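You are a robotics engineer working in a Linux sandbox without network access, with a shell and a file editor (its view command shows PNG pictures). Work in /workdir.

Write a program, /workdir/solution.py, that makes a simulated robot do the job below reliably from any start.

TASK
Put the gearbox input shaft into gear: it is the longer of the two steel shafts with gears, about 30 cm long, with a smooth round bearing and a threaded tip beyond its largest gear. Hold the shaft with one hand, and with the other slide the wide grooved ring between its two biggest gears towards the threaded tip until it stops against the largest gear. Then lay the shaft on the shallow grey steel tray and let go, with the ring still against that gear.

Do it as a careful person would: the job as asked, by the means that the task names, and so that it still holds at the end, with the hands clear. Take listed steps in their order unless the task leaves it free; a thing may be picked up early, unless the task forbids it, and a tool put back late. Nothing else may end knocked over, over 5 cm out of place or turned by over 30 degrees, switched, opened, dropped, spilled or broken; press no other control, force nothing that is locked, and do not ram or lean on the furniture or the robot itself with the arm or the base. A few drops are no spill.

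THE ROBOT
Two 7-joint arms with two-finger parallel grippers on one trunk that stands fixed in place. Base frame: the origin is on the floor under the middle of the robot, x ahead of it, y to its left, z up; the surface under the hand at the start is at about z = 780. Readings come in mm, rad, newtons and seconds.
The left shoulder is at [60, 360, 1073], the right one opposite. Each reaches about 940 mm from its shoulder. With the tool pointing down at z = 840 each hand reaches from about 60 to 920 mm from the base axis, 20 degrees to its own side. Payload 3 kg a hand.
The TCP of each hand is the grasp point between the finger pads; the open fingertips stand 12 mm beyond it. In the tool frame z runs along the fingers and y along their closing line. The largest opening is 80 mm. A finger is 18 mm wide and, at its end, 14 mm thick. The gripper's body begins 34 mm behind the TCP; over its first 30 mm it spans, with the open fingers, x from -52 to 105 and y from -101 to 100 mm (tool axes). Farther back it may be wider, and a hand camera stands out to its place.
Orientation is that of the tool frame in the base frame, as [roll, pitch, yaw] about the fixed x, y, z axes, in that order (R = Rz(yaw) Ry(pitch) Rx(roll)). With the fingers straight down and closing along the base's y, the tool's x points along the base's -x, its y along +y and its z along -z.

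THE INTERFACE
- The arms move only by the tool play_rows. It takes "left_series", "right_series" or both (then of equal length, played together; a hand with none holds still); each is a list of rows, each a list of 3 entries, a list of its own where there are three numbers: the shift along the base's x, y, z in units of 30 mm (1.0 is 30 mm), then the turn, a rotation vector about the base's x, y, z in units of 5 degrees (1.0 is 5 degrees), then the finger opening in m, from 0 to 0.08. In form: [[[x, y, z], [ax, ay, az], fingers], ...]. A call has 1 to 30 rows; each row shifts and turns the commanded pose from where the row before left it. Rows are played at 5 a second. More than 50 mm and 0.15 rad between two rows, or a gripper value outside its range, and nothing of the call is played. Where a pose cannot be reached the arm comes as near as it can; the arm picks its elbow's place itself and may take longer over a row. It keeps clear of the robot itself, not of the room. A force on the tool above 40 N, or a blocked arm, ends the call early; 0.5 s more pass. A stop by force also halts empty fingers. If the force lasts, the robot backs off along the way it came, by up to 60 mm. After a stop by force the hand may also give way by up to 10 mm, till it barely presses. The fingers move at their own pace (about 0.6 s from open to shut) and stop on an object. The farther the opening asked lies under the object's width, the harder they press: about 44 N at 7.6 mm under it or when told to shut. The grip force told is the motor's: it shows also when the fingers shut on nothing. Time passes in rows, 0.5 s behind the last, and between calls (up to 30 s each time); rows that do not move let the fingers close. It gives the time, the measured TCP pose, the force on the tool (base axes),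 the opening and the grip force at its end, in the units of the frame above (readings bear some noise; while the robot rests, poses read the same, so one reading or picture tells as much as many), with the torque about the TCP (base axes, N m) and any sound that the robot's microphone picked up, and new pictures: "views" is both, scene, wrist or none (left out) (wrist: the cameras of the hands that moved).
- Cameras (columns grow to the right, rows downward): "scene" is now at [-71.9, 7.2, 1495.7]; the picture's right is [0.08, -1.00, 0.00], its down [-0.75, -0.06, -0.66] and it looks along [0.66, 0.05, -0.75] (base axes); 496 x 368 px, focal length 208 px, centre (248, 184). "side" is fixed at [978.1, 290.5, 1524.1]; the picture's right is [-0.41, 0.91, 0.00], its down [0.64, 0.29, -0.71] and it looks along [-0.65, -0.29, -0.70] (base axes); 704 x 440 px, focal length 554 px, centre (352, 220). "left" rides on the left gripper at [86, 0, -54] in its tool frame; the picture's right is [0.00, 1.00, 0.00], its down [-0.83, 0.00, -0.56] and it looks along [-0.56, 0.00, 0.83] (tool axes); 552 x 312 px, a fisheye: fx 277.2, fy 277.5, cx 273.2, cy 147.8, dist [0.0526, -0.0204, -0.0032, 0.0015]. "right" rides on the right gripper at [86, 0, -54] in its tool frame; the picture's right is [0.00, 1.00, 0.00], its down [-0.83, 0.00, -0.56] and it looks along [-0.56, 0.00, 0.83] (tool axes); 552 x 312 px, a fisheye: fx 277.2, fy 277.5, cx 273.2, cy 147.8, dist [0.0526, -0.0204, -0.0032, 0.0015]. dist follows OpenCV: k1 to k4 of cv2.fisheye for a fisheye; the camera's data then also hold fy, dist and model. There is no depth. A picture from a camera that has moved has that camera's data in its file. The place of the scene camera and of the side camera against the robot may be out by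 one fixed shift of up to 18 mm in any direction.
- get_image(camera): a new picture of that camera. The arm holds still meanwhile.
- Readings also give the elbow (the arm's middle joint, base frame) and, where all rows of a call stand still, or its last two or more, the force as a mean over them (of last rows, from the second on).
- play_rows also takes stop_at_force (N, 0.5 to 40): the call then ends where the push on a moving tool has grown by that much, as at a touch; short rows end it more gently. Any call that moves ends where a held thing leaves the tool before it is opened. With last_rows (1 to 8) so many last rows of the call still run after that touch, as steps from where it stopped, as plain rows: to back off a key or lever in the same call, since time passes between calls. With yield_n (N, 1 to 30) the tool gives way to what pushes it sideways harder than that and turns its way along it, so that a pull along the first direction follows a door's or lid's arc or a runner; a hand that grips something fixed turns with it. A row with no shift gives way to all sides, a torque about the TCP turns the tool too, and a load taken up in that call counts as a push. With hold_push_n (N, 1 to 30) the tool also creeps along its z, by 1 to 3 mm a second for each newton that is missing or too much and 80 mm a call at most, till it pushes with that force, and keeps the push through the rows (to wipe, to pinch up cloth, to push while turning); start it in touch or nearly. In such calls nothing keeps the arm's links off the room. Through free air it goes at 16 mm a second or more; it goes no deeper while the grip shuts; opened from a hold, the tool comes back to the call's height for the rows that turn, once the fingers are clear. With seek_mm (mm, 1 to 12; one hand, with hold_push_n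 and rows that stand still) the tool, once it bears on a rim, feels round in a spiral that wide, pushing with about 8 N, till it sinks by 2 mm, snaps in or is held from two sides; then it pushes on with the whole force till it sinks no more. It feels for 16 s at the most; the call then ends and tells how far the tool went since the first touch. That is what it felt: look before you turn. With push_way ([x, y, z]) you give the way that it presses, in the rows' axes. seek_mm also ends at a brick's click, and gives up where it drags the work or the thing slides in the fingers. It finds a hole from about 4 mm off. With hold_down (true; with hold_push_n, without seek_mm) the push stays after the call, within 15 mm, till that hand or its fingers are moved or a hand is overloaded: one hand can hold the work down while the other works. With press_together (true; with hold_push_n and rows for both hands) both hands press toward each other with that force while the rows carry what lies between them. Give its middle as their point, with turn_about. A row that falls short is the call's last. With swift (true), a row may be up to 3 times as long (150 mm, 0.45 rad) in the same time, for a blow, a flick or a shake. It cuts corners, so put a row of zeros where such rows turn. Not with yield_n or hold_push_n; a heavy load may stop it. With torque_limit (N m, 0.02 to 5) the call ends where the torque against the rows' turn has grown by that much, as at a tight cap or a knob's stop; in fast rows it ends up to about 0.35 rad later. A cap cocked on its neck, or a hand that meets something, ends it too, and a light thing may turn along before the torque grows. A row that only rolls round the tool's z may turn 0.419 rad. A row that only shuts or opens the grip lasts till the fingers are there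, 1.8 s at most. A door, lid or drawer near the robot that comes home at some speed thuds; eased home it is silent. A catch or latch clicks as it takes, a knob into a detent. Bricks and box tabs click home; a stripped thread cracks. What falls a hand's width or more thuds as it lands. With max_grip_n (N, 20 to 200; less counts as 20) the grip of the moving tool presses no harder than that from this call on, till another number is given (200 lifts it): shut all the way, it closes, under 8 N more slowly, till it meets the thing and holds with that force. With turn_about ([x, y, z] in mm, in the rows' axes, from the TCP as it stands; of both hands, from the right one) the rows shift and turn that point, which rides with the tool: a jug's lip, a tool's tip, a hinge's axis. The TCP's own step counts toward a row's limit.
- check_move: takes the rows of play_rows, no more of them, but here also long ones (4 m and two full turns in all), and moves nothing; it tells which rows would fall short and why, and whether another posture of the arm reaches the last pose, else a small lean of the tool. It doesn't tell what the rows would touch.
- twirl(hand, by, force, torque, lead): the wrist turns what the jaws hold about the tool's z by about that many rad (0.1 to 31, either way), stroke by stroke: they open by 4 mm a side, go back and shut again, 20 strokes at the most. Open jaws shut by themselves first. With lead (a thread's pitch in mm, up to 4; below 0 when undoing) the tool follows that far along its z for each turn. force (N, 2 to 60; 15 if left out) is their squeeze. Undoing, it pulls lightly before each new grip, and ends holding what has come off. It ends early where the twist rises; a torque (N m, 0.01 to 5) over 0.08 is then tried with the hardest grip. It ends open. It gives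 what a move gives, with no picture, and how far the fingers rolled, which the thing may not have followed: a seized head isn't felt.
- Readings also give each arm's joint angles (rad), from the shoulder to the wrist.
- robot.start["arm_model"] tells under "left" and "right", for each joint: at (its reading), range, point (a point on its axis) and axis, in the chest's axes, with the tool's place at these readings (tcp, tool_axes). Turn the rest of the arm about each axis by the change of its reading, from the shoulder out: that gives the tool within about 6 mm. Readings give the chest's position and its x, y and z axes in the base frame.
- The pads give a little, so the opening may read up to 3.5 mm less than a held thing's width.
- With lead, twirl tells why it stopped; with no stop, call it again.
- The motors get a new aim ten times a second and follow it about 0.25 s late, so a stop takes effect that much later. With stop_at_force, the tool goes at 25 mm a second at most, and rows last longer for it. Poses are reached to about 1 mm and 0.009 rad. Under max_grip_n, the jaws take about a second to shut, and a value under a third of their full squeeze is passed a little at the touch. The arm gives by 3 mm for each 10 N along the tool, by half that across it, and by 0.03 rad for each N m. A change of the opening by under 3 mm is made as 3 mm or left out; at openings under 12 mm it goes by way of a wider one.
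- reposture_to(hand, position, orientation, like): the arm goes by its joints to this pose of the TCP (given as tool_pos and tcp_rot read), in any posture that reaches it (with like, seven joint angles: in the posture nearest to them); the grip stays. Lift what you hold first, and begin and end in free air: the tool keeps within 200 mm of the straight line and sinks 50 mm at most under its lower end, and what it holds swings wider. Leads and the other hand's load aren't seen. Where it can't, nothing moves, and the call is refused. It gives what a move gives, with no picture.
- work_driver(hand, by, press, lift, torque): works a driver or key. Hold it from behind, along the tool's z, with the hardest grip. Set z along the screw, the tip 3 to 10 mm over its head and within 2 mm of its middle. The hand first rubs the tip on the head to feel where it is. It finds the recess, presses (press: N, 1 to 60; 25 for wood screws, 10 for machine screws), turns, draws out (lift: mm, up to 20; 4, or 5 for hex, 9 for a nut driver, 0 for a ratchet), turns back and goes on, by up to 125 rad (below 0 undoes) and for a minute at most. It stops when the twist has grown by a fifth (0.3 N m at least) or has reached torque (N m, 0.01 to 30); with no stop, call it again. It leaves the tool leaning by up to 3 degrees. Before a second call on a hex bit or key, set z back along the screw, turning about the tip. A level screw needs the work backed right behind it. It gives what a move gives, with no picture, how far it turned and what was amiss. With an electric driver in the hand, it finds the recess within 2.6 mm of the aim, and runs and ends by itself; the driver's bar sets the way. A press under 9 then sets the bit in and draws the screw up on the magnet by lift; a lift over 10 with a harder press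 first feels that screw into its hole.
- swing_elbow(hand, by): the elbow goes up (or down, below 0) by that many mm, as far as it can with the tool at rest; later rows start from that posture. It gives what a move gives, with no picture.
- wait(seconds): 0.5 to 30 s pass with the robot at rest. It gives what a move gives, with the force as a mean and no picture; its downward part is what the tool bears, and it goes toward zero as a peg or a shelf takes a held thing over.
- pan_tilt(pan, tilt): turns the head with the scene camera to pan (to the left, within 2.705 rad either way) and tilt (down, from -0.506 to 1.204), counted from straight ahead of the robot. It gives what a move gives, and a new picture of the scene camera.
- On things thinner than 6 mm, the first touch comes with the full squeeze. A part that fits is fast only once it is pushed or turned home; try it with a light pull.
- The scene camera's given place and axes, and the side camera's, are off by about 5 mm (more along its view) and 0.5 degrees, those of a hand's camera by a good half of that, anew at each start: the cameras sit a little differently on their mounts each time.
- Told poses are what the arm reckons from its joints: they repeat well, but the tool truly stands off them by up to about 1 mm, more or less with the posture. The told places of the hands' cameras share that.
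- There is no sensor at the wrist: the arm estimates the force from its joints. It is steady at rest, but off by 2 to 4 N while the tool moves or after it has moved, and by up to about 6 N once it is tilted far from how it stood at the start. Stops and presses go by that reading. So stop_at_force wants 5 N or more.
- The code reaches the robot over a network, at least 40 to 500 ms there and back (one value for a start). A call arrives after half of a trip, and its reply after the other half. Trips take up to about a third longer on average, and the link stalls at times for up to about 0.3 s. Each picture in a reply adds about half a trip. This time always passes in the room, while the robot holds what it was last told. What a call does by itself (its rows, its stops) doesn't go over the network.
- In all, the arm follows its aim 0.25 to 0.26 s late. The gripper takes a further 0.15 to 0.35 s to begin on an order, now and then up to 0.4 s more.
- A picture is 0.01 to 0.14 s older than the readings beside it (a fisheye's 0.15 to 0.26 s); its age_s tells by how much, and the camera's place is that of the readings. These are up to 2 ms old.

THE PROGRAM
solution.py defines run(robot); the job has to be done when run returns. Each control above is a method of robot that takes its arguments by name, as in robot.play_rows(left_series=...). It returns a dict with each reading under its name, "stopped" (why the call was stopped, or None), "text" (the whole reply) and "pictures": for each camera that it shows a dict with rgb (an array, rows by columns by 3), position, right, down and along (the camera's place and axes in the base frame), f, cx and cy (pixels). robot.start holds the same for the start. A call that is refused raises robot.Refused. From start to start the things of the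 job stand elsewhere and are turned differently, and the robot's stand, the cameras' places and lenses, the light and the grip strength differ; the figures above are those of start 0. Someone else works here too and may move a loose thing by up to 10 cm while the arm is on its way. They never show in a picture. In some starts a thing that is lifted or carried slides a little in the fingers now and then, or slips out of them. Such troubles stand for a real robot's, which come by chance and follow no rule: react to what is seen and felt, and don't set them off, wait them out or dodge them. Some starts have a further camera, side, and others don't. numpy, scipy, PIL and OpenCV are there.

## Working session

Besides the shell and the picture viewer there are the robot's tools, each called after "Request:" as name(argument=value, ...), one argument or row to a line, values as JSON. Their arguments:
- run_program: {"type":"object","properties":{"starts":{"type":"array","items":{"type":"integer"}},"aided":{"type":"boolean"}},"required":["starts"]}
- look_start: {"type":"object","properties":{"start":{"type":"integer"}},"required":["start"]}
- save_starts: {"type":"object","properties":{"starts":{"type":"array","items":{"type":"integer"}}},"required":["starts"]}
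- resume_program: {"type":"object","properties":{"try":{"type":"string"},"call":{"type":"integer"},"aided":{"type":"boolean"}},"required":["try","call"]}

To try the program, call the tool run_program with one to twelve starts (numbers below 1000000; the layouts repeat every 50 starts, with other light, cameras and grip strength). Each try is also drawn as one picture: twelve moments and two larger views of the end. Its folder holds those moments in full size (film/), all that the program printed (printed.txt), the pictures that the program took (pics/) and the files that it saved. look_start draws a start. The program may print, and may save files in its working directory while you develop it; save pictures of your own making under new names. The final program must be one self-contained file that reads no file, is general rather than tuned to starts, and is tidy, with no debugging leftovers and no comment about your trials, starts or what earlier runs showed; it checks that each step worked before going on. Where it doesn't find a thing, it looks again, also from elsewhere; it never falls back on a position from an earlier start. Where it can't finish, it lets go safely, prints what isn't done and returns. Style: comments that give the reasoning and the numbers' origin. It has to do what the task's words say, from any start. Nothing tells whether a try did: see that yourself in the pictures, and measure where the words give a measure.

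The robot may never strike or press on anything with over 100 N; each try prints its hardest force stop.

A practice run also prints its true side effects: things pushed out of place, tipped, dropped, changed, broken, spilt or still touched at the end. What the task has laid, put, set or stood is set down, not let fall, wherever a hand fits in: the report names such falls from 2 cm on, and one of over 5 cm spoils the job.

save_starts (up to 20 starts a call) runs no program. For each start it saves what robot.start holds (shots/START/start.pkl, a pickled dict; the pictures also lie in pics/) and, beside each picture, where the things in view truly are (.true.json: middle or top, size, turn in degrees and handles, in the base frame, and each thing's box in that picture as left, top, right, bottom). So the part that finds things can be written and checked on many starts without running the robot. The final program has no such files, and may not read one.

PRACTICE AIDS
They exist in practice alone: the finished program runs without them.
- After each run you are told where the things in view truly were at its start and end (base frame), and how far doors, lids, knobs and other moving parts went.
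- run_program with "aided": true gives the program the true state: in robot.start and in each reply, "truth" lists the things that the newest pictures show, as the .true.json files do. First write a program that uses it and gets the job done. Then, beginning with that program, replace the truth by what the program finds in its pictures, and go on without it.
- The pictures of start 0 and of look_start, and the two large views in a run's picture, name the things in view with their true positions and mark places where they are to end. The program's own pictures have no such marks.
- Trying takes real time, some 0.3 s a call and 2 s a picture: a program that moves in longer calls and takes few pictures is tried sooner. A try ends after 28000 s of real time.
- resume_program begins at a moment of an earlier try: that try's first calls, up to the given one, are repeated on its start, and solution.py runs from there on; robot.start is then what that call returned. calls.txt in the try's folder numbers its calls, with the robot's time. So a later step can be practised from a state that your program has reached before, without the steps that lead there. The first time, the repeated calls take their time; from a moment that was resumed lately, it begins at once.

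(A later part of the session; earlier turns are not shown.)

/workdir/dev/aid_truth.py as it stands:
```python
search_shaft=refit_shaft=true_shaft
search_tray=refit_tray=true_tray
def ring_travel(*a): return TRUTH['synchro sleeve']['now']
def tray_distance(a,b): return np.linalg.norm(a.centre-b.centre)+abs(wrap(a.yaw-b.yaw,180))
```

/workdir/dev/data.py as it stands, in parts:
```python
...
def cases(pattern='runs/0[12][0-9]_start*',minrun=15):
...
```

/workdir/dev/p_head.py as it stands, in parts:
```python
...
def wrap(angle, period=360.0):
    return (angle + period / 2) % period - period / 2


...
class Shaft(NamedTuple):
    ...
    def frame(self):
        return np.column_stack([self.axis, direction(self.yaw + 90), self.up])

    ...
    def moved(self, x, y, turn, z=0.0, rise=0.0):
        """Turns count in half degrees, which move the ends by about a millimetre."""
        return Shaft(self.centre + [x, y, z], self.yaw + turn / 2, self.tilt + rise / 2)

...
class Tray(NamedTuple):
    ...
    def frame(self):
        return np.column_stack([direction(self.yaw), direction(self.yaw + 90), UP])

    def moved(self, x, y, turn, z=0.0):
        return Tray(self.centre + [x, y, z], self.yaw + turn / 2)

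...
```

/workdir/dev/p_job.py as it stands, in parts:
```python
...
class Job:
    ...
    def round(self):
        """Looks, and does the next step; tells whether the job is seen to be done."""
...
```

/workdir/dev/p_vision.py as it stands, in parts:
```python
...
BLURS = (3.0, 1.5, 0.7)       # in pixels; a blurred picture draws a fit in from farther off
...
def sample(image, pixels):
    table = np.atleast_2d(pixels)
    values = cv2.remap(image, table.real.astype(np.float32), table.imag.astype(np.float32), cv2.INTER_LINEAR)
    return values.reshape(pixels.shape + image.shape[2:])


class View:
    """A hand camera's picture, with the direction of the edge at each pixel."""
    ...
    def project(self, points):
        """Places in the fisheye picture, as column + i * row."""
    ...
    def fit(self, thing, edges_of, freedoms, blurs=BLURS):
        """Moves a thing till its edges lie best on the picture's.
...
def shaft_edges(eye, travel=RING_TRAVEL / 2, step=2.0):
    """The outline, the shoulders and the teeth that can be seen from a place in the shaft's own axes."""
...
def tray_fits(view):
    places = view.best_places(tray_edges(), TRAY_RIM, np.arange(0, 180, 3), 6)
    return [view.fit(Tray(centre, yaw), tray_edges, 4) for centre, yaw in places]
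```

```bash
cd /workdir; export OMP_NUM_THREADS=1 OPENBLAS_NUM_THREADS=1; sed -i 's/^TRAY_OUTLINES=.*/TRAY_OUTLINES=[(3.5,-2),(-1.5,-1),(-1.5,-26)]/' dev/p_vision.py; cat > dev/v11.py <<'E'
exec(open('/workdir/dev/data.py').read()); exec(open('/workdir/dev/p_vision.py').read())
from multiprocessing import Pool
np.set_printoptions(precision=0,suppress=True,linewidth=200)
C=[c for c in cases() if c['run']!='016_start31' and (c['run']>'018' or 0)]
rng=np.random.default_rng(0)
def hov(c):
    out=''
    for p,cam in zip(c['pics'],c['cams']):
        v=View(p); E=lambda eye:shaft_edges(eye,c['travel'])
        s,sc=v.fit(c['shaft'],E,4); d=s.centre-c['shaft'].centre; al=d@v.along
        bad=[]
        for k in range(8):
            a=k*np.pi/4; r=rng.uniform(18,60); g=c['shaft'].moved(r*np.cos(a),r*np.sin(a),0); s2,sc2=v.fit(g,E,4); d2=s2.centre-g.centre
            if np.linalg.norm(d2-(d2@v.along)*v.along)<9 and abs(d2@v.along)<18: bad.append(sc2)
        out+=f" | {cam[0]} {sc:.2f} along {al:+3.0f} lat {np.linalg.norm(d-al*v.along):.0f} yaw {s.yaw-c['shaft'].yaw:+.1f} bad {max(bad,default=0):.2f}"
    return f"{c['run'][4:]:8} {c['tag'][:5]}{out}"
def tra(c):
    out=''
    for p,cam in zip(c['pics'],c['cams']):
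        v=View(p)
        s,sc=v.fit(c['tray'],tray_edges,4); d=s.centre-c['tray'].centre; al=d@v.along
        bad=[]
        for k in range(8):
            a=k*np.pi/4; r=rng.uniform(20,100); g=c['tray'].moved(r*np.cos(a),r*np.sin(a),0); s2,sc2=v.fit(g,tray_edges,4); d2=s2.centre-g.centre
            if np.linalg.norm(d2-(d2@v.along)*v.along)<12 and abs(d2@v.along)<18: bad.append(sc2)
        t,ts=max(tray_fits(v),key=lambda f:f[1])
        out+=f" | {cam[0]} {sc:.2f} along {al:+3.0f} lat {np.linalg.norm(d-al*v.along):2.0f} bad {max(bad,default=0):.2f} search {ts:.2f} d{np.linalg.norm(t.centre-c['tray'].centre):3.0f}"
    return f"{c['run'][4:]:8} {out}"
with Pool(2) as P:
    for l in P.imap(hov,[c for c in C if 'hover' in c['tag']]): print(l)
    for l in P.imap(tra,[c for c in C if c['tag']=='carry_to_tray/picture']): print(l)
E
python dev/v11.py
```

```text
start20  shift | l 0.49 along  +6 lat 2 yaw -0.3 bad 0.05 | r 0.30 along  -2 lat 1 yaw -0.3 bad 0.11
start20  carry | l 0.45 along  +7 lat 1 yaw -0.4 bad 0.00 | r 0.30 along +13 lat 5 yaw -1.6 bad 0.17
start30  shift | l 0.48 along -10 lat 2 yaw +0.0 bad 0.04 | r 0.30 along  -0 lat 2 yaw -0.1 bad 0.03
start30  carry | l 0.45 along  -9 lat 2 yaw -0.4 bad 0.05 | r 0.30 along  +3 lat 3 yaw +0.2 bad 0.04
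start31  shift | l 0.49 along  -1 lat 2 yaw -0.2 bad 0.00 | r 0.31 along  +7 lat 4 yaw -0.2 bad 0.04
start31  carry | l 0.44 along  -1 lat 1 yaw -0.4 bad 0.03 | r 0.36 along +10 lat 4 yaw -0.1 bad 0.00
start52  shift | l 0.49 along  +3 lat 4 yaw +0.2 bad 0.50 | r 0.31 along  +2 lat 2 yaw -0.0 bad 0.00
start52  carry | l 0.45 along  +4 lat 3 yaw -0.1 bad 0.13 | r 0.31 along  +6 lat 1 yaw -0.0 bad 0.16
start54  shift | l 0.49 along  +1 lat 4 yaw +0.0 bad 0.09 | r 0.30 along  +4 lat 3 yaw -0.3 bad 0.00
start54  carry | l 0.47 along  +1 lat 5 yaw +0.1 bad 0.05 | r 0.31 along  +7 lat 4 yaw -0.2 bad 0.05
start54  carry | l 0.46 along  +3 lat 4 yaw -0.2 bad 0.15 | r 0.27 along +12 lat 4 yaw -0.2 bad 0.06
start55  shift | l 0.48 along  +5 lat 1 yaw -0.2 bad 0.04 | r 0.29 along  -6 lat 2 yaw -0.3 bad 0.00
start55  carry | l 0.45 along  +4 lat 1 yaw -0.7 bad 0.00 | r 0.29 along  -2 lat 2 yaw -0.8 bad 0.06
start57  shift | l 0.49 along  -0 lat 2 yaw -0.1 bad 0.00 | r 0.29 along  -1 lat 2 yaw +0.0 bad 0.00
start57  carry | l 0.47 along  +1 lat 2 yaw -0.4 bad 0.20 | r 0.30 along  +2 lat 4 yaw -0.0 bad 0.05
start57  carry | l 0.47 along  +1 lat 2 yaw -0.4 bad 0.19 | r 0.30 along  +2 lat 3 yaw +0.4 bad 0.00
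start58  shift | l 0.44 along  -2 lat 8 yaw +0.1 bad 0.16 | r 0.29 along  -5 lat 1 yaw -0.3 bad 0.04
start58  carry | l 0.44 along  -1 lat 6 yaw -0.3 bad 0.14 | r 0.30 along  -1 lat 1 yaw +0.0 bad 0.06
start60  shift | l 0.49 along  -1 lat 3 yaw +0.1 bad 0.05 | r 0.29 along  -6 lat 2 yaw +0.0 bad 0.11
start60  carry | l 0.48 along  +0 lat 2 yaw +0.2 bad 0.00 | r 0.31 along  -6 lat 0 yaw +0.2 bad 0.06
start63  shift | l 0.48 along  +6 lat 0 yaw -0.1 bad 0.00 | r 0.28 along  -6 lat 2 yaw +0.6 bad 0.03
start63  carry | l 0.45 along  +7 lat 2 yaw -0.1 bad 0.02 | r 0.29 along  -2 lat 3 yaw +0.2 bad 0.00
start64  shift | l 0.47 along  +3 lat 4 yaw -0.1 bad 0.14 | r 0.29 along  -6 lat 2 yaw -0.1 bad 0.04
start64  carry | l 0.45 along  +4 lat 3 yaw -0.2 bad 0.14 | r 0.30 along  -2 lat 2 yaw -0.2 bad 0.05
start20   | l 0.30 along  +8 lat  3 bad 0.18 search 0.30 d  9 | r 0.14 along +21 lat  9 bad 0.16 search 0.15 d276
start30   | l 0.25 along  -9 lat  3 bad 0.22 search 0.25 d  9 | r 0.15 along +23 lat 11 bad 0.16 search 0.16 d 98
start31   | l 0.29 along  +0 lat  2 bad 0.19 search 0.29 d  2 | r 0.16 along  -9 lat  9 bad 0.15 search 0.25 d152
start52   | l 0.22 along  +7 lat  3 bad 0.14 search 0.22 d  8 | r 0.11 along +16 lat  4 bad 0.11 search 0.22 d258
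start54   | l 0.36 along  +4 lat  3 bad 0.18 search 0.41 d360 | r 0.18 along  +3 lat  3 bad 0.14 search 0.24 d193
start55   | l 0.29 along  +5 lat  1 bad 0.20 search 0.29 d  6 | r 0.15 along  -5 lat  1 bad 0.13 search 0.17 d291
start57   | l 0.21 along  +2 lat  2 bad 0.16 search 0.22 d 38 | r 0.10 along  -7 lat 13 bad 0.18 search 0.17 d106
start58   | l 0.24 along  -0 lat  6 bad 0.15 search 0.24 d  6 | r 0.10 along  -2 lat  3 bad 0.16 search 0.19 d288
start60   | l 0.28 along  +1 lat  1 bad 0.17 search 0.28 d  2 | r 0.09 along  +5 lat  5 bad 0.12 search 0.20 d277
start63   | l 0.29 along  +8 lat  0 bad 0.18 search 0.29 d  8 | r 0.13 along +19 lat  7 bad 0.14 search 0.22 d350
start64   | l 0.24 along  +6 lat  3 bad 0.14 search 0.26 d 28 | r 0.11 along  -1 lat  3 bad 0.15 search 0.14 d105
```

```bash
cd /workdir; export OMP_NUM_THREADS=1 OPENBLAS_NUM_THREADS=1; cat > dev/v12.py <<'E'
exec(open('/workdir/dev/data.py').read()); exec(open('/workdir/dev/p_vision.py').read())
from multiprocessing import Pool
np.set_printoptions(precision=0,suppress=True,linewidth=250)
C=[c for c in cases() if c['run']!='016_start31' and 'look_at' in c['tag']]
def one(c):
    v=View(c['pics'][0]); s,sc=v.fit(c['shaft'],shaft_edges,5)
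    fits=[v.fit(s,lambda e:shaft_edges(e,t),5,BLURS[-1:]) for t in (-5,0,5)]
    s=max(fits,key=lambda f:f[1])[0]
    eye=(v.eye-s.centre)@s.frame; A=np.arctan2(eye[2],eye[1])+np.linspace(-0.8,0.8,33); S=np.arange(-24,24.,1)[:,None]
    P=np.stack(np.broadcast_arrays(S,33*np.cos(A),33*np.sin(A)),-1)
    rgb=sample(v.rgb,v.project(s.centre+P@s.frame.T)).mean(1)+10
    y=np.log(rgb[:,:2].mean(1)/rgb[:,2]); y-=np.median(y[18:31])
    L=y[(S[:,0]>-16)&(S[:,0]<-10)].mean(); R=y[(S[:,0]>10)&(S[:,0]<15)].mean()
    return c['travel'],L,R,fits[2][1]-fits[1][1],fits[1][1]-fits[0][1],max(f[1] for f in fits),y,err(s,c['shaft'],v)
def err(s,t,v):
    s=s._replace(centre=s.centre+v.along*(t.centre[2]-s.centre[2])/v.along[2])
    return np.r_[(s.centre-t.centre)@t.frame,wrap(s.yaw-t.yaw),s.tilt-t.tilt]
with Pool(2) as P: R=P.map(one,C)
for tr in (0,5):
    Q=[r for r in R if r[0]==tr]; print(tr,len(Q))
    for k,n in ((1,'L'),(2,'R'),(3,'5-0'),(4,'0--5'),(5,'score')): print('  ',n,np.round(np.percentile([q[k] for q in Q],[0,10,50,90,100]),3).tolist())
    print('   ratio',np.round(np.percentile([q[2]/q[1] for q in Q],[0,10,50,90,100]),2).tolist())
    print(np.mean([q[6] for q in Q],0)*100)
E=np.array([r[7] for r in R]); print(np.round(E.mean(0),2).tolist(),np.round(E.std(0),2).tolist(),np.round(np.abs(E).max(0),2).tolist())
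E
python dev/v12.py
```

```text
0 22
   L [0.179, 0.195, 0.225, 0.241, 0.264]
   R [0.141, 0.144, 0.182, 0.209, 0.219]
   5-0 [-0.033, -0.03, -0.026, -0.023, -0.014]
   0--5 [0.016, 0.021, 0.026, 0.03, 0.031]
   score [0.358, 0.381, 0.392, 0.405, 0.413]
   ratio [0.7, 0.75, 0.8, 0.9, 0.92]
[-2. -1. -2. -2. -2. -1.  1. 10. 18. 22. 24. 24. 22. 19.  9.  3.  1.  2.  1.  0.  0. -0. -0. -0. -0. -0. -0. -0. -0.  1.  1.  0.  0.  4. 14. 17. 18. 19. 18. 17. 13.  3. -2. -3. -3. -3. -3. -3.]
5 59
   L [0.144, 0.188, 0.217, 0.237, 0.253]
   R [-0.001, 0.002, 0.008, 0.013, 0.018]
   5-0 [0.014, 0.018, 0.023, 0.03, 0.034]
   0--5 [-0.002, 0.007, 0.025, 0.033, 0.049]
   score [0.359, 0.382, 0.399, 0.426, 0.445]
   ratio [-0.01, 0.01, 0.04, 0.06, 0.08]
[-3. -3. -3. -3. -3. -3. -1.  6. 15. 20. 23. 23. 21. 20. 19.  6.  0.  0.  1.  2.  2.  1.  0.  1.  1.  0. -0. -0. -0. -1. -1. -1. -0. -0.  0.  1.  1.  1.  1.  3.  5.  2. -2. -3. -3. -3. -3. -3.]
[-0.32, 0.61, 0.02, -0.01, -0.07] [1.6, 2.14, 0.13, 0.24, 0.23] [4.62, 6.86, 0.36, 0.62, 0.65]
```

```bash
cd /workdir/dev; cat mk.sh; echo ------; cat p_head.py; echo ------; cat p_vision.py
```

```text
#!/bin/bash
# mk.sh truth | spy | final
cd /workdir
case $1 in
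truth) cat dev/p_head.py dev/p_motion.py dev/p_job.py dev/aid.py dev/aid_truth.py > solution.py;;
spy) cat dev/p_head.py dev/p_vision.py dev/p_motion.py dev/p_job.py dev/aid.py $2 > solution.py;;
final) cat dev/p_head.py dev/p_vision.py dev/p_motion.py dev/p_job.py > solution.py;;
esac
python -m py_compile solution.py
------
"""Put the gearbox input shaft into gear and lay it on the steel tray.

The program works in rounds. Each round looks at the shaft and does the step that is still missing:
  1. The left hand holds the shaft by the journal at its threaded end. The right hand straddles the
     third gear with half-open fingers, like a shift fork, and pushes the ring against the largest gear.
  2. Both hands take the shaft by its ends and lay it lengthwise on the tray. It weighs about 20 N,
     which is all that the pads of one weak grip hold by friction, so one hand does not carry it.
A step that goes wrong sets the shaft down and lets go; the next round starts from what is then seen.

Lengths are in mm, angles in degrees and forces in N. Places along the shaft are counted from the
middle of the ring in neutral, towards the threaded tip.
"""
from typing import NamedTuple

import cv2
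import numpy as np
from scipy import fft, ndimage, optimize
from scipy.spatial.transform import Rotation

LEFT, RIGHT = "left", "right"
HANDS = (LEFT, RIGHT)
UP = np.array([0.0, 0.0, 1.0])
BENCH = 780.0

# The shaft as a row of cylinders, measured in close pictures: (from, to, radius, angle of the teeth
# to the axis or None where it is smooth).
SHAFT_PARTS = [
    (-203.5, -188, 7.5, None),                                # pilot
    (-188, -162, 10, 0), (-162, -136, 9.5, None),             # clutch spline and journal
    (-136, -122, 23.5, None), (-122, -97, 13.5, None),        # front bearing and journal
    (-97, -80.5, 24.5, 25), (-80.5, -72, 12, None),           # first gear
    (-72, -60, 17.5, 0), (-60, -47, 12, None),                # reverse gear
    (-47, -31.5, 30, 25),                                     # second gear
    (-29.5, -16.5, 34, 25), (-16.5, -10, 33, 0),              # third gear and its brass ring
    (15.5, 33.5, 39, 25),                                     # fourth gear, the largest
    (35.5, 50, 29, None), (50, 58.5, 17, None),               # ball bearing and collar
    (58.5, 82, 13, None), (82, 98, 12.5, 0), (98, 113.5, 9.5, None),    # journal, spline and thread
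]
RING_PARTS = [(-9.5, -4, 39.5, None), (-4, 4, 35, None), (4, 9.5, 39.5, None)]    # in neutral
RING_RADIUS = 39.5
RING_TRAVEL = 5.0         # from neutral to the largest gear
SHAFT_MIDDLE = -45.0      # half way between its ends
# On a flat top the shaft rests on the ring's back edge and on the front bearing, tip up.
REST_HEIGHT, REST_TILT = 40.0, 7.0

TRAY_HALF = np.array([100.0, 75.0])
TRAY_CORNER = 14.0        # radius of the rim's corners
TRAY_RIM, TRAY_FLOOR = BENCH + 28.0, BENCH + 3.0


class Setback(Exception):
    """A step did not work; it is worth letting go, looking again and starting over."""


def unit(vector):
    return vector / np.linalg.norm(vector)


def wrap(angle, period=360.0):
    return (angle + period / 2) % period - period / 2


def heading(vector):
    return np.degrees(np.arctan2(vector[1], vector[0]))


def direction(yaw, tilt=0.0):
    yaw, tilt = np.radians([yaw, tilt])
    return np.array([np.cos(yaw) * np.cos(tilt), np.sin(yaw) * np.cos(tilt), np.sin(tilt)])


def turned(axis, angle):
    return Rotation.from_euler(axis, angle, degrees=True).as_matrix()


class Shaft(NamedTuple):
    centre: np.ndarray    # the middle of the ring in neutral
    yaw: float            # the way that the threaded tip points
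    tilt: float           # tip up

    @property
    def axis(self):
        return direction(self.yaw, self.tilt)

    @property
    def up(self):
        return direction(self.yaw, self.tilt + 90)

    @property
    def frame(self):
        return np.column_stack([self.axis, direction(self.yaw + 90), self.up])

    def at(self, along):
        return self.centre + self.axis * along

    def moved(self, x, y, turn, z=0.0, rise=0.0):
        """Turns count in half degrees, which move the ends by about a millimetre."""
        return Shaft(self.centre + [x, y, z], self.yaw + turn / 2, self.tilt + rise / 2)

    def distance(self, other):
        """How far the end that differs most lies from the other's."""
        return max(np.linalg.norm(self.at(end) - other.at(end)) for end in (-180, 90))


class Tray(NamedTuple):
    centre: np.ndarray    # at the height of the rim
    yaw: float            # of the long sides

    @property
    def frame(self):
        return np.column_stack([direction(self.yaw), direction(self.yaw + 90), UP])

    def moved(self, x, y, turn, z=0.0):
        return Tray(self.centre + [x, y, z], self.yaw + turn / 2)

    def margin(self, point):
        """How far inside the rim a point lies, seen from above."""
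        local = (point - self.centre) @ self.frame
        return np.min(TRAY_HALF - np.abs(local[:2]))


------
# ---------------------------------------------------------------------------------------------
# Seeing
#
# Polished steel mirrors the bench, so its brightness says little. The things are found by the
# directions of their edges instead: outlines, shoulders and gear teeth, laid over the picture.
# A direction is kept as a complex number of twice its angle, which is the same both ways along it.
# ---------------------------------------------------------------------------------------------
GRID_STEP = 3.0
LAYER=16.0
HP=3
HPW=1
CB=1.5
GRID_X, GRID_Y = np.arange(200, 1010, GRID_STEP), np.arange(-720, 720, GRID_STEP)
BLURS = (3.0, 1.5, 0.7)       # in pixels; a blurred picture draws a fit in from farther off


class Edges(NamedTuple):
    """Short pieces of edge in a thing's own axes."""
    points: np.ndarray
    tangents: np.ndarray
    weights: np.ndarray


def doubled(directions):
    return (directions / (np.abs(directions) + 1e-9)) ** 2


def sample(image, pixels):
    table = np.atleast_2d(pixels)
    values = cv2.remap(image, table.real.astype(np.float32), table.imag.astype(np.float32), cv2.INTER_LINEAR)
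    return values.reshape(pixels.shape + image.shape[2:])


class View:
    """A hand camera's picture, with the direction of the edge at each pixel."""

    def __init__(self, picture):
        self.picture = picture
        self.rgb = picture["rgb"].astype(np.float32)
        self.eye, self.along = picture["position"], picture["along"]
        self.axes = np.array([picture[name] for name in ("right", "down", "along")])
        light = cv2.GaussianBlur(np.log(self.rgb.mean(axis=2) + 25), (0, 0), 0.7)
        dx, dy = (cv2.Sobel(light, cv2.CV_32F, *order, scale=1 / 8) for order in ((1, 0), (0, 1)))
        # The hand's own fingers fill the picture's lower corners.
        rows, columns = np.indices(light.shape)
        clear = (rows - picture["cy"] < 65) | (np.abs(columns - picture["cx"]) < 80)
        # Any edge that stands out of the grain, about 2.5 % a pixel, counts the same.
        scale = clear / (dx * dx + dy * dy + 0.025 ** 2)
        field = np.dstack([(dy * dy - dx * dx) * scale, -2 * dx * dy * scale])
        self.fields = {blur: cv2.GaussianBlur(field, (0, 0), blur) for blur in BLURS}

    def project(self, points):
        """Places in the fisheye picture, as column + i * row."""
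        picture = self.picture
        x, y, z = np.moveaxis((points - self.eye) @ self.axes.T, -1, 0)
        radius = np.hypot(x, y) + 1e-9
        angle = np.arctan2(radius, z)
        scale = angle * np.polyval([*picture["dist"][::-1], 1], angle ** 2) / radius
        return (picture["cx"] + picture["f"] * scale * x) + 1j * (picture["cy"] + picture["fy"] * scale * y)

    def directions(self, points, blur):
        return sample(self.fields[blur], self.project(points)) @ [1, 1j]

    def expected(self, points, tangents):
        return doubled(self.project(points + tangents) - self.project(points))

    def best_places(self, edges, height, yaws, count):
        """Tries edges as seen from above at all places and yaws; gives the best few (centre, yaw).

        Edges at different heights shift against each other in a slanting view, so they go in layers.
        """
        plane = np.stack(np.broadcast_arrays(GRID_X[:, None], GRID_Y, height), axis=-1)
        levels = np.round(edges.points[:, 2] / LAYER) * LAYER
        spectra = {}
        for level in np.unique(levels):
            # The picture's rows count downward, so its angles run the other way than the bench's.
            layer = plane + UP * level
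            field = self.directions(layer, CB).conj() * self.expected(layer, [1, 0, 0])
            if HP: field=field-HPW*ndimage.gaussian_filter(field,HP)
            spectra[level] = fft.fft2(field.astype(np.complex64))
        places = edges.points[:, :2] @ [1, 1j]
        pattern = edges.weights * doubled(edges.tangents[:, :2] @ [1, 1j])
        scores = []
        for spin in np.exp(1j * np.radians(yaws)):
            total = 0
            for level, spectrum in spectra.items():
                cells, template = np.round(places[levels == level] * spin / GRID_STEP), np.zeros_like(spectrum)
                np.add.at(template, (cells.real.astype(int), cells.imag.astype(int)),
                          pattern[levels == level] * spin ** 2)
                total = total + spectrum * fft.fft2(template).conj()
            scores.append(fft.ifft2(total).real)
        scores, found = np.array(scores), []
        for _ in range(count):
            turn, row, column = np.unravel_index(scores.argmax(), scores.shape)
            found.append((plane[row, column], float(yaws[turn])))
            nearby = (turn + np.arange(-3, 4)) % len(yaws)
            scores[nearby, max(row - 3, 0):row + 4, max(column - 3, 0):column + 4] = 0
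        return found

    def fit(self, thing, edges_of, freedoms, blurs=BLURS):
        """Moves a thing till its edges lie best on the picture's.

        Gives the thing and how well they agree: 1 if each edge shows clearly, 0 for a chance picture.
        """
        edges = edges_of((self.eye - thing.centre) @ thing.frame)
        expected = self.expected(thing.centre + edges.points @ thing.frame.T, edges.tangents @ thing.frame.T)
        weights = expected.conj() * edges.weights / edges.weights.sum()

        def agreement(change, blur):
            moved = thing.moved(*change)
            return (self.directions(moved.centre + edges.points @ moved.frame.T, blur) @ weights).real

        def misfit(change, blur):
            # A leash keeps the fit from running off to something else.
            return (np.linalg.norm(change) / 70) ** 4 - agreement(change, blur)

        change = np.zeros(freedoms)
        for blur in blurs:
            steps = change + np.vstack([np.zeros(freedoms), np.eye(freedoms) * 1.5 * blur])
            change = optimize.minimize(misfit, change, args=(blur,), method="Nelder-Mead",
                                       options={"initial_simplex": steps, "xatol": 0.1, "fatol": 1e-3}).x
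        return thing.moved(*change), agreement(change, blurs[-1])


# ----- the shaft
WT=[1.0,0.7,1.0,0.3]

def shaft_parts(travel):
    return SHAFT_PARTS + [(start + travel, end + travel, *rest) for start, end, *rest in RING_PARTS]


def shaft_edges(eye, travel=RING_TRAVEL / 2, step=2.0):
    """The outline, the shoulders and the teeth that can be seen from a place in the shaft's own axes."""
    parts, distance, facing = shaft_parts(travel), np.hypot(*eye[1:]), np.arctan2(eye[2], eye[1])
    groups = []   # each: place along the shaft, radius, angle round it, the edge's angle to the axis, weight
    for start, end, radius, teeth in parts:
        along = np.arange(start + step / 2, end, step)[:, None]
        groups.append((along, radius, facing + np.array([-1, 1]) * np.arccos(min(radius / distance, 1)), 0, WT[0]))
        groups.append((np.array([[start], [end]]), radius, np.arange(0, 2 * np.pi, step / radius), 90, WT[1]))
        if teeth is not None:
            groups.append((along, radius - 1, facing + np.arange(-0.9, 0.9, 2 * step / radius), teeth, WT[2]))
        elif WT[3]:
            groups.append((along, radius, facing + np.arange(-0.9, 0.9, 2 * step / radius), 90 if radius>34 else 0, WT[3]))
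    along, radius, angle, slant, weights = np.hstack(
        [np.reshape(np.broadcast_arrays(*group), (5, -1)) for group in groups])
    slant = np.radians(slant)
    points = np.column_stack([along, radius * np.cos(angle), radius * np.sin(angle)])
    tangents = np.column_stack([np.cos(slant), -np.sin(slant) * np.sin(angle), np.sin(slant) * np.cos(angle)])

    # An edge is hidden if the line of sight runs through one of the parts.
    sight = (eye - points) / np.linalg.norm(eye - points, axis=1, keepdims=True)
    rays = points[:, None] + sight[:, None] * np.arange(2, 90, 3.0)[:, None]
    along, off_axis = rays[..., 0], np.hypot(rays[..., 1], rays[..., 2])
    seen = ~np.any([(along > start - 1) & (along < end + 1) & (off_axis < radius - 1.2)
                    for start, end, radius, _ in parts], axis=(0, 2))
    return Edges(points[seen], tangents[seen], weights[seen])


def shaft_fits(view):
    places = view.best_places(shaft_edges(UP * 1000), BENCH + REST_HEIGHT, np.arange(0, 360, 4), 6)
    return [view.fit(Shaft(centre, yaw, REST_TILT / 2), shaft_edges, 5) for centre, yaw in places]


# ----- the tray

def tray_edges(_eye=None, step=2.0):
    """Rounded rectangles. Of each wall's foot, either the inner or the outer side shows."""
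    pieces = []   # each: place, direction, height
    for grown, height in TRAY_OUTLINES:
        radius = TRAY_CORNER + grown
        arc = np.exp(1j * np.arange(0, np.pi / 2, step / radius))
        for side in range(4):
            reach, half = np.roll(TRAY_HALF, side) - TRAY_CORNER
            across = np.arange(-half, half, step)
            places = np.r_[reach + radius + 1j * across, reach + 1j * half + radius * arc]
            pieces.append((places * 1j ** side, np.r_[np.ones(len(across)), arc] * 1j ** (side + 1), height))
    places, directions, heights = np.hstack([np.broadcast_arrays(*piece) for piece in pieces])
    return Edges(np.column_stack([places.real, places.imag, heights.real]),
                 np.column_stack([directions.real, directions.imag, np.zeros(len(places))]), np.ones(len(places)))

TRAY_OUTLINES=[(3.5,-2),(-1.5,-1),(-1.5,-26)]
def tray_fits(view):
    places = view.best_places(tray_edges(), TRAY_RIM, np.arange(0, 180, 3), 6)
    return [view.fit(Tray(centre, yaw), tray_edges, 4) for centre, yaw in places]
```

```bash
cd /workdir/dev; cat p_motion.py; echo ------; cat aid.py; echo -----; cat aid_truth.py
```

```text
# ---------------------------------------------------------------------------------------------
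# Moving
# ---------------------------------------------------------------------------------------------
DOWN = np.diag([-1.0, 1.0, -1.0])     # fingers down, closing along y, camera towards the robot
SHOULDER = {LEFT: np.array([60.0, 360.0, 1073.0]), RIGHT: np.array([60.0, -360.0, 1073.0])}
SIDE = {LEFT: 1, RIGHT: -1}           # the arms are mirror images, and so are their joint readings
OUTWARD = {hand: np.array([0.0, side, 0.0]) for hand, side in SIDE.items()}
WRIST_MIDDLE = -45.0                  # the middle of the last joint's range
CAMERA_AT = np.array([86.0, 0.0, -54.0])
CAMERA_ALONG = np.array([-0.5625, 0.0, 0.827])
WIDE_OPEN = 80.0


def hand_turn(yaw, tilt=0.0):
    """Fingers down; a tilt brings the camera, which looks 34 degrees ahead, nearer to the plumb line."""
    return turned("z", yaw) @ turned("y", tilt) @ DOWN


def camera_pose(target, distance, rotation):
    return target - rotation @ (CAMERA_AT + CAMERA_ALONG * distance), rotation


def grasp_pose(shaft, along, above, lean, roll, camera_to_tip):
    """Jaws across the shaft. The hand leans towards its camera and rolls round the shaft's axis."""
    x = shaft.axis if camera_to_tip else -shaft.axis
    square = np.column_stack([x, np.cross(-shaft.up, x), -shaft.up]) @ turned("x", roll)
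    return shaft.at(along) - square[:, 2] * above, square @ turned("y", -lean)


def shifted(pose, offset):
    return pose[0] + offset, pose[1]


class Arms:
    """A path is a list of {hand: (position, rotation)}, one entry a row; it starts from the measured pose."""

    def __init__(self, robot):
        self.robot = robot
        self.reading = robot.start
        self.opening = {hand: WIDE_OPEN for hand in HANDS}

    def pose(self, hand):
        rotation = Rotation.from_euler("xyz", self.reading[hand + "_tcp_rot"]).as_matrix()
        return np.array(self.reading[hand + "_tool_pos"]), rotation

    def position(self, hand):
        return self.pose(hand)[0]

    def force(self, hand):
        return np.array(self.reading.get(hand + "_mean force", self.reading[hand + "_wrist_force"]))

    def width(self, hand):
        return self.reading[hand + "_gripper_width"]

    def holds(self, hand):
        # The thinnest part of the shaft is 12 mm thick.
        return self.opening[hand] == 0 and self.width(hand) > 9

    def is_at(self, hand, pose, tolerance):
        position, rotation = self.pose(hand)
        return (np.linalg.norm(position - pose[0]) < tolerance
                and Rotation.from_matrix(rotation @ pose[1].T).magnitude() < 0.1)

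    def picture(self, hand):
        return self.robot.get_image(camera=hand)["pictures"][hand]

    # ----- long moves, by the joints

    def swing(self, hand, pose):
        """Tells whether the hand got there.

        Long straight moves let the elbow wander till a joint is at its end. This one ends with the
        elbow up, the arm pointing at the hand and the wrist turned the way round that suits its range.
        """
        if self.is_at(hand, pose, 5):
            return True
        position, rotation = pose
        bearing = heading(position - SHOULDER[hand])
        wrist = WRIST_MIDDLE + wrap(SIDE[hand] * (heading(-rotation[:, 0]) - bearing) - WRIST_MIDDLE)
        like = np.radians([-SIDE[hand] * bearing, 30, 0, 115, 0, 50, wrist])
        try:
            self.reading = self.robot.reposture_to(
                hand=hand, position=position.tolist(), like=like.tolist(),
                orientation=Rotation.from_matrix(rotation).as_euler("xyz").tolist())
        except self.robot.Refused:
            return False
        return self.is_at(hand, pose, 12)

    def park(self):
        """High and to the sides, out of each other's way."""
        if np.linalg.norm(self.position(LEFT) - self.position(RIGHT)) < 400:
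            # Apart before turning, or one hand's camera sweeps into the other hand.
            self.shift({hand: OUTWARD[hand] * 120 + UP * 30 for hand in HANDS}, step=40)
        # One arm may have to make way before the other gets through.
        for hand in (LEFT, RIGHT, LEFT):
            self.swing(hand, (np.array([450.0, SIDE[hand] * 430, 1100.0]), hand_turn(SIDE[hand] * -35)))

    # ----- short moves, in straight lines

    def line(self, goals, step=40.0, turn=7.0, start=None):
        legs = {}
        for hand, (end, end_rotation) in goals.items():
            begin, rotation = start[hand] if start else self.pose(hand)
            legs[hand] = begin, rotation, end - begin, Rotation.from_matrix(end_rotation @ rotation.T).as_rotvec()
        count = int(np.ceil(max(max(np.linalg.norm(shift) / step, np.degrees(np.linalg.norm(spin)) / turn, 1)
                                for _, _, shift, spin in legs.values())))
        return [{hand: (begin + shift * part, Rotation.from_rotvec(spin * part).as_matrix() @ rotation)
                 for hand, (begin, rotation, shift, spin) in legs.items()}
                for part in np.arange(1, count + 1) / count]

    def series(self, path):
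        series = {}
        for hand in path[0]:
            poses = [self.pose(hand)] + [entry[hand] for entry in path]
            series[hand + "_series"] = [
                [((new[0] - old[0]) / 30).tolist(),
                 (Rotation.from_matrix(new[1] @ old[1].T).as_rotvec(degrees=True) / 5).tolist(),
                 self.opening[hand] / 1000]
                for old, new in zip(poses, poses[1:])]
        return series

    def can_follow(self, path):
        stride = int(np.ceil(len(path) / 30))
        return "fall short" not in self.robot.check_move(**self.series(path[::-stride][::-1]))["text"]

    def can_reach(self, *goals):
        """Whether the hands get through these goals, one after the other."""
        path = []
        for goal in goals:
            path += self.line(goal, start=path[-1] if path else None)
        return self.can_follow(path)

    def follow(self, path, rest=2, **options):
        """Plays a path and some rows of rest; tells whether it ran to its end."""
        series = self.series(path + path[-1:] * rest)
        for first in range(0, len(path) + rest, 30):
            rows = {name: rows[first:first + 30] for name, rows in series.items()}
            self.reading = self.robot.play_rows(**rows, **options)
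            if self.reading["stopped"] or "out of reach" in self.reading["text"]:
                return False
        return True

    def check_arrival(self, goals, tolerance):
        # The arms also stop short without a word where they come near each other.
        for hand, pose in goals.items():
            if not self.is_at(hand, pose, tolerance):
                raise Setback(f"the {hand} hand did not get to its place")

    def move(self, goals):
        """Through free air."""
        self.follow(self.line(goals, step=25))
        self.check_arrival(goals, 12)

    def approach(self, goals):
        """The last stretch to the work: slowly, ending at a touch, and then taking out the servo's lag."""
        if not self.follow(self.line(goals, step=5, turn=2), stop_at_force=12):
            raise Setback("a hand met something on its way down")
        self.check_arrival(goals, 6)
        if not all(self.is_at(hand, pose, 1) for hand, pose in goals.items()):
            self.follow(self.line(goals))

    def shift(self, offsets, step=3.0, **options):
        goals = {hand: shifted(self.pose(hand), offset) for hand, offset in offsets.items()}
        return self.follow(self.line(goals, step=step), **options)

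    def set_fingers(self, openings):
        self.opening.update(openings)
        # The fingers take up to 0.75 s to begin and 0.6 s to travel.
        self.follow([{hand: self.pose(hand) for hand in openings}], rest=5)


------


# ---- development wrapper
import pickle, sys
LOG=[]; TRUTH={}
class Spy:
    def __init__(s,robot):
        s._r=robot; s.start=robot.start; s.Refused=robot.Refused; s.f=open('trace.txt','w'); s.take(robot.start); s.n=0
    def take(s,res):
        t=res.get('truth') or []
        for a in (t['things'] if isinstance(t,dict) else t): TRUTH[a['name']]=a
    def __getattr__(s,name):
        def call(**k):
            f=sys._getframe(1); tags=[]
            while f and f.f_code.co_name!='run':
                if not f.f_code.co_name.startswith('<'): tags.append(f.f_code.co_name)
                f=f.f_back
            tag='/'.join(tags[::-1][1:])
            res=getattr(s._r,name)(**k); s.n+=1
            if res.get('pictures'): s.take(res); LOG.append((tag,{q:res[q] for q in('pictures','truth') if q in res}))
            ex=[l[:200] for l in res['text'].split('\n') if not l.startswith(('time_s','left_','right_','chest','head pan','left joints','right joints','truth','stops so far','taken'))]
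            line=f'{s.n} {tag}'
            if 'time_s' in res:
                line+=f" t{res['time_s']}"
                for h in HANDS:
                    if h+'_series' in k or k.get('hand')==h: line+=f" {h[0]}{res[h+'_tool_pos']} F{res[h+'_wrist_force']} w{res[h+'_gripper_width']}/{res[h+'_grasp_force']} j{np.round(res[h+'_joint angles'],2 if name=='reposture_to' else 1).tolist()}"
            if res.get('pictures') and 'synchro sleeve' in TRUTH:
                t=TRUTH['synchro sleeve']; line+=f" T {t['centre']} {t['axis']} {t['now']}"
                t=TRUTH.get('steel parts tray'); line+=f" {t['centre'][:2]} {t['yaw']}" if t else ''
            print(line,*ex,file=s.f,flush=True)
            return res
        return call
def true_shaft(*a):
    t=TRUTH['synchro sleeve']; ax=unit(np.array(t['axis']))
    return Shaft(np.array(t['centre'])-ax*t['now'],heading(ax),np.degrees(np.arcsin(ax[2])))
def true_tray(*a):
    t=TRUTH['steel parts tray']; return Tray(np.r_[t['centre'][:2],TRAY_RIM],t['yaw'])
_run=run
def run(robot):
    try: _run(Spy(robot))
    finally: pickle.dump(LOG,open('log.pkl','wb'))
-----
search_shaft=refit_shaft=true_shaft
search_tray=refit_tray=true_tray
def ring_travel(*a): return TRUTH['synchro sleeve']['now']
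def tray_distance(a,b): return np.linalg.norm(a.centre-b.centre)+abs(wrap(a.yaw-b.yaw,180))
```

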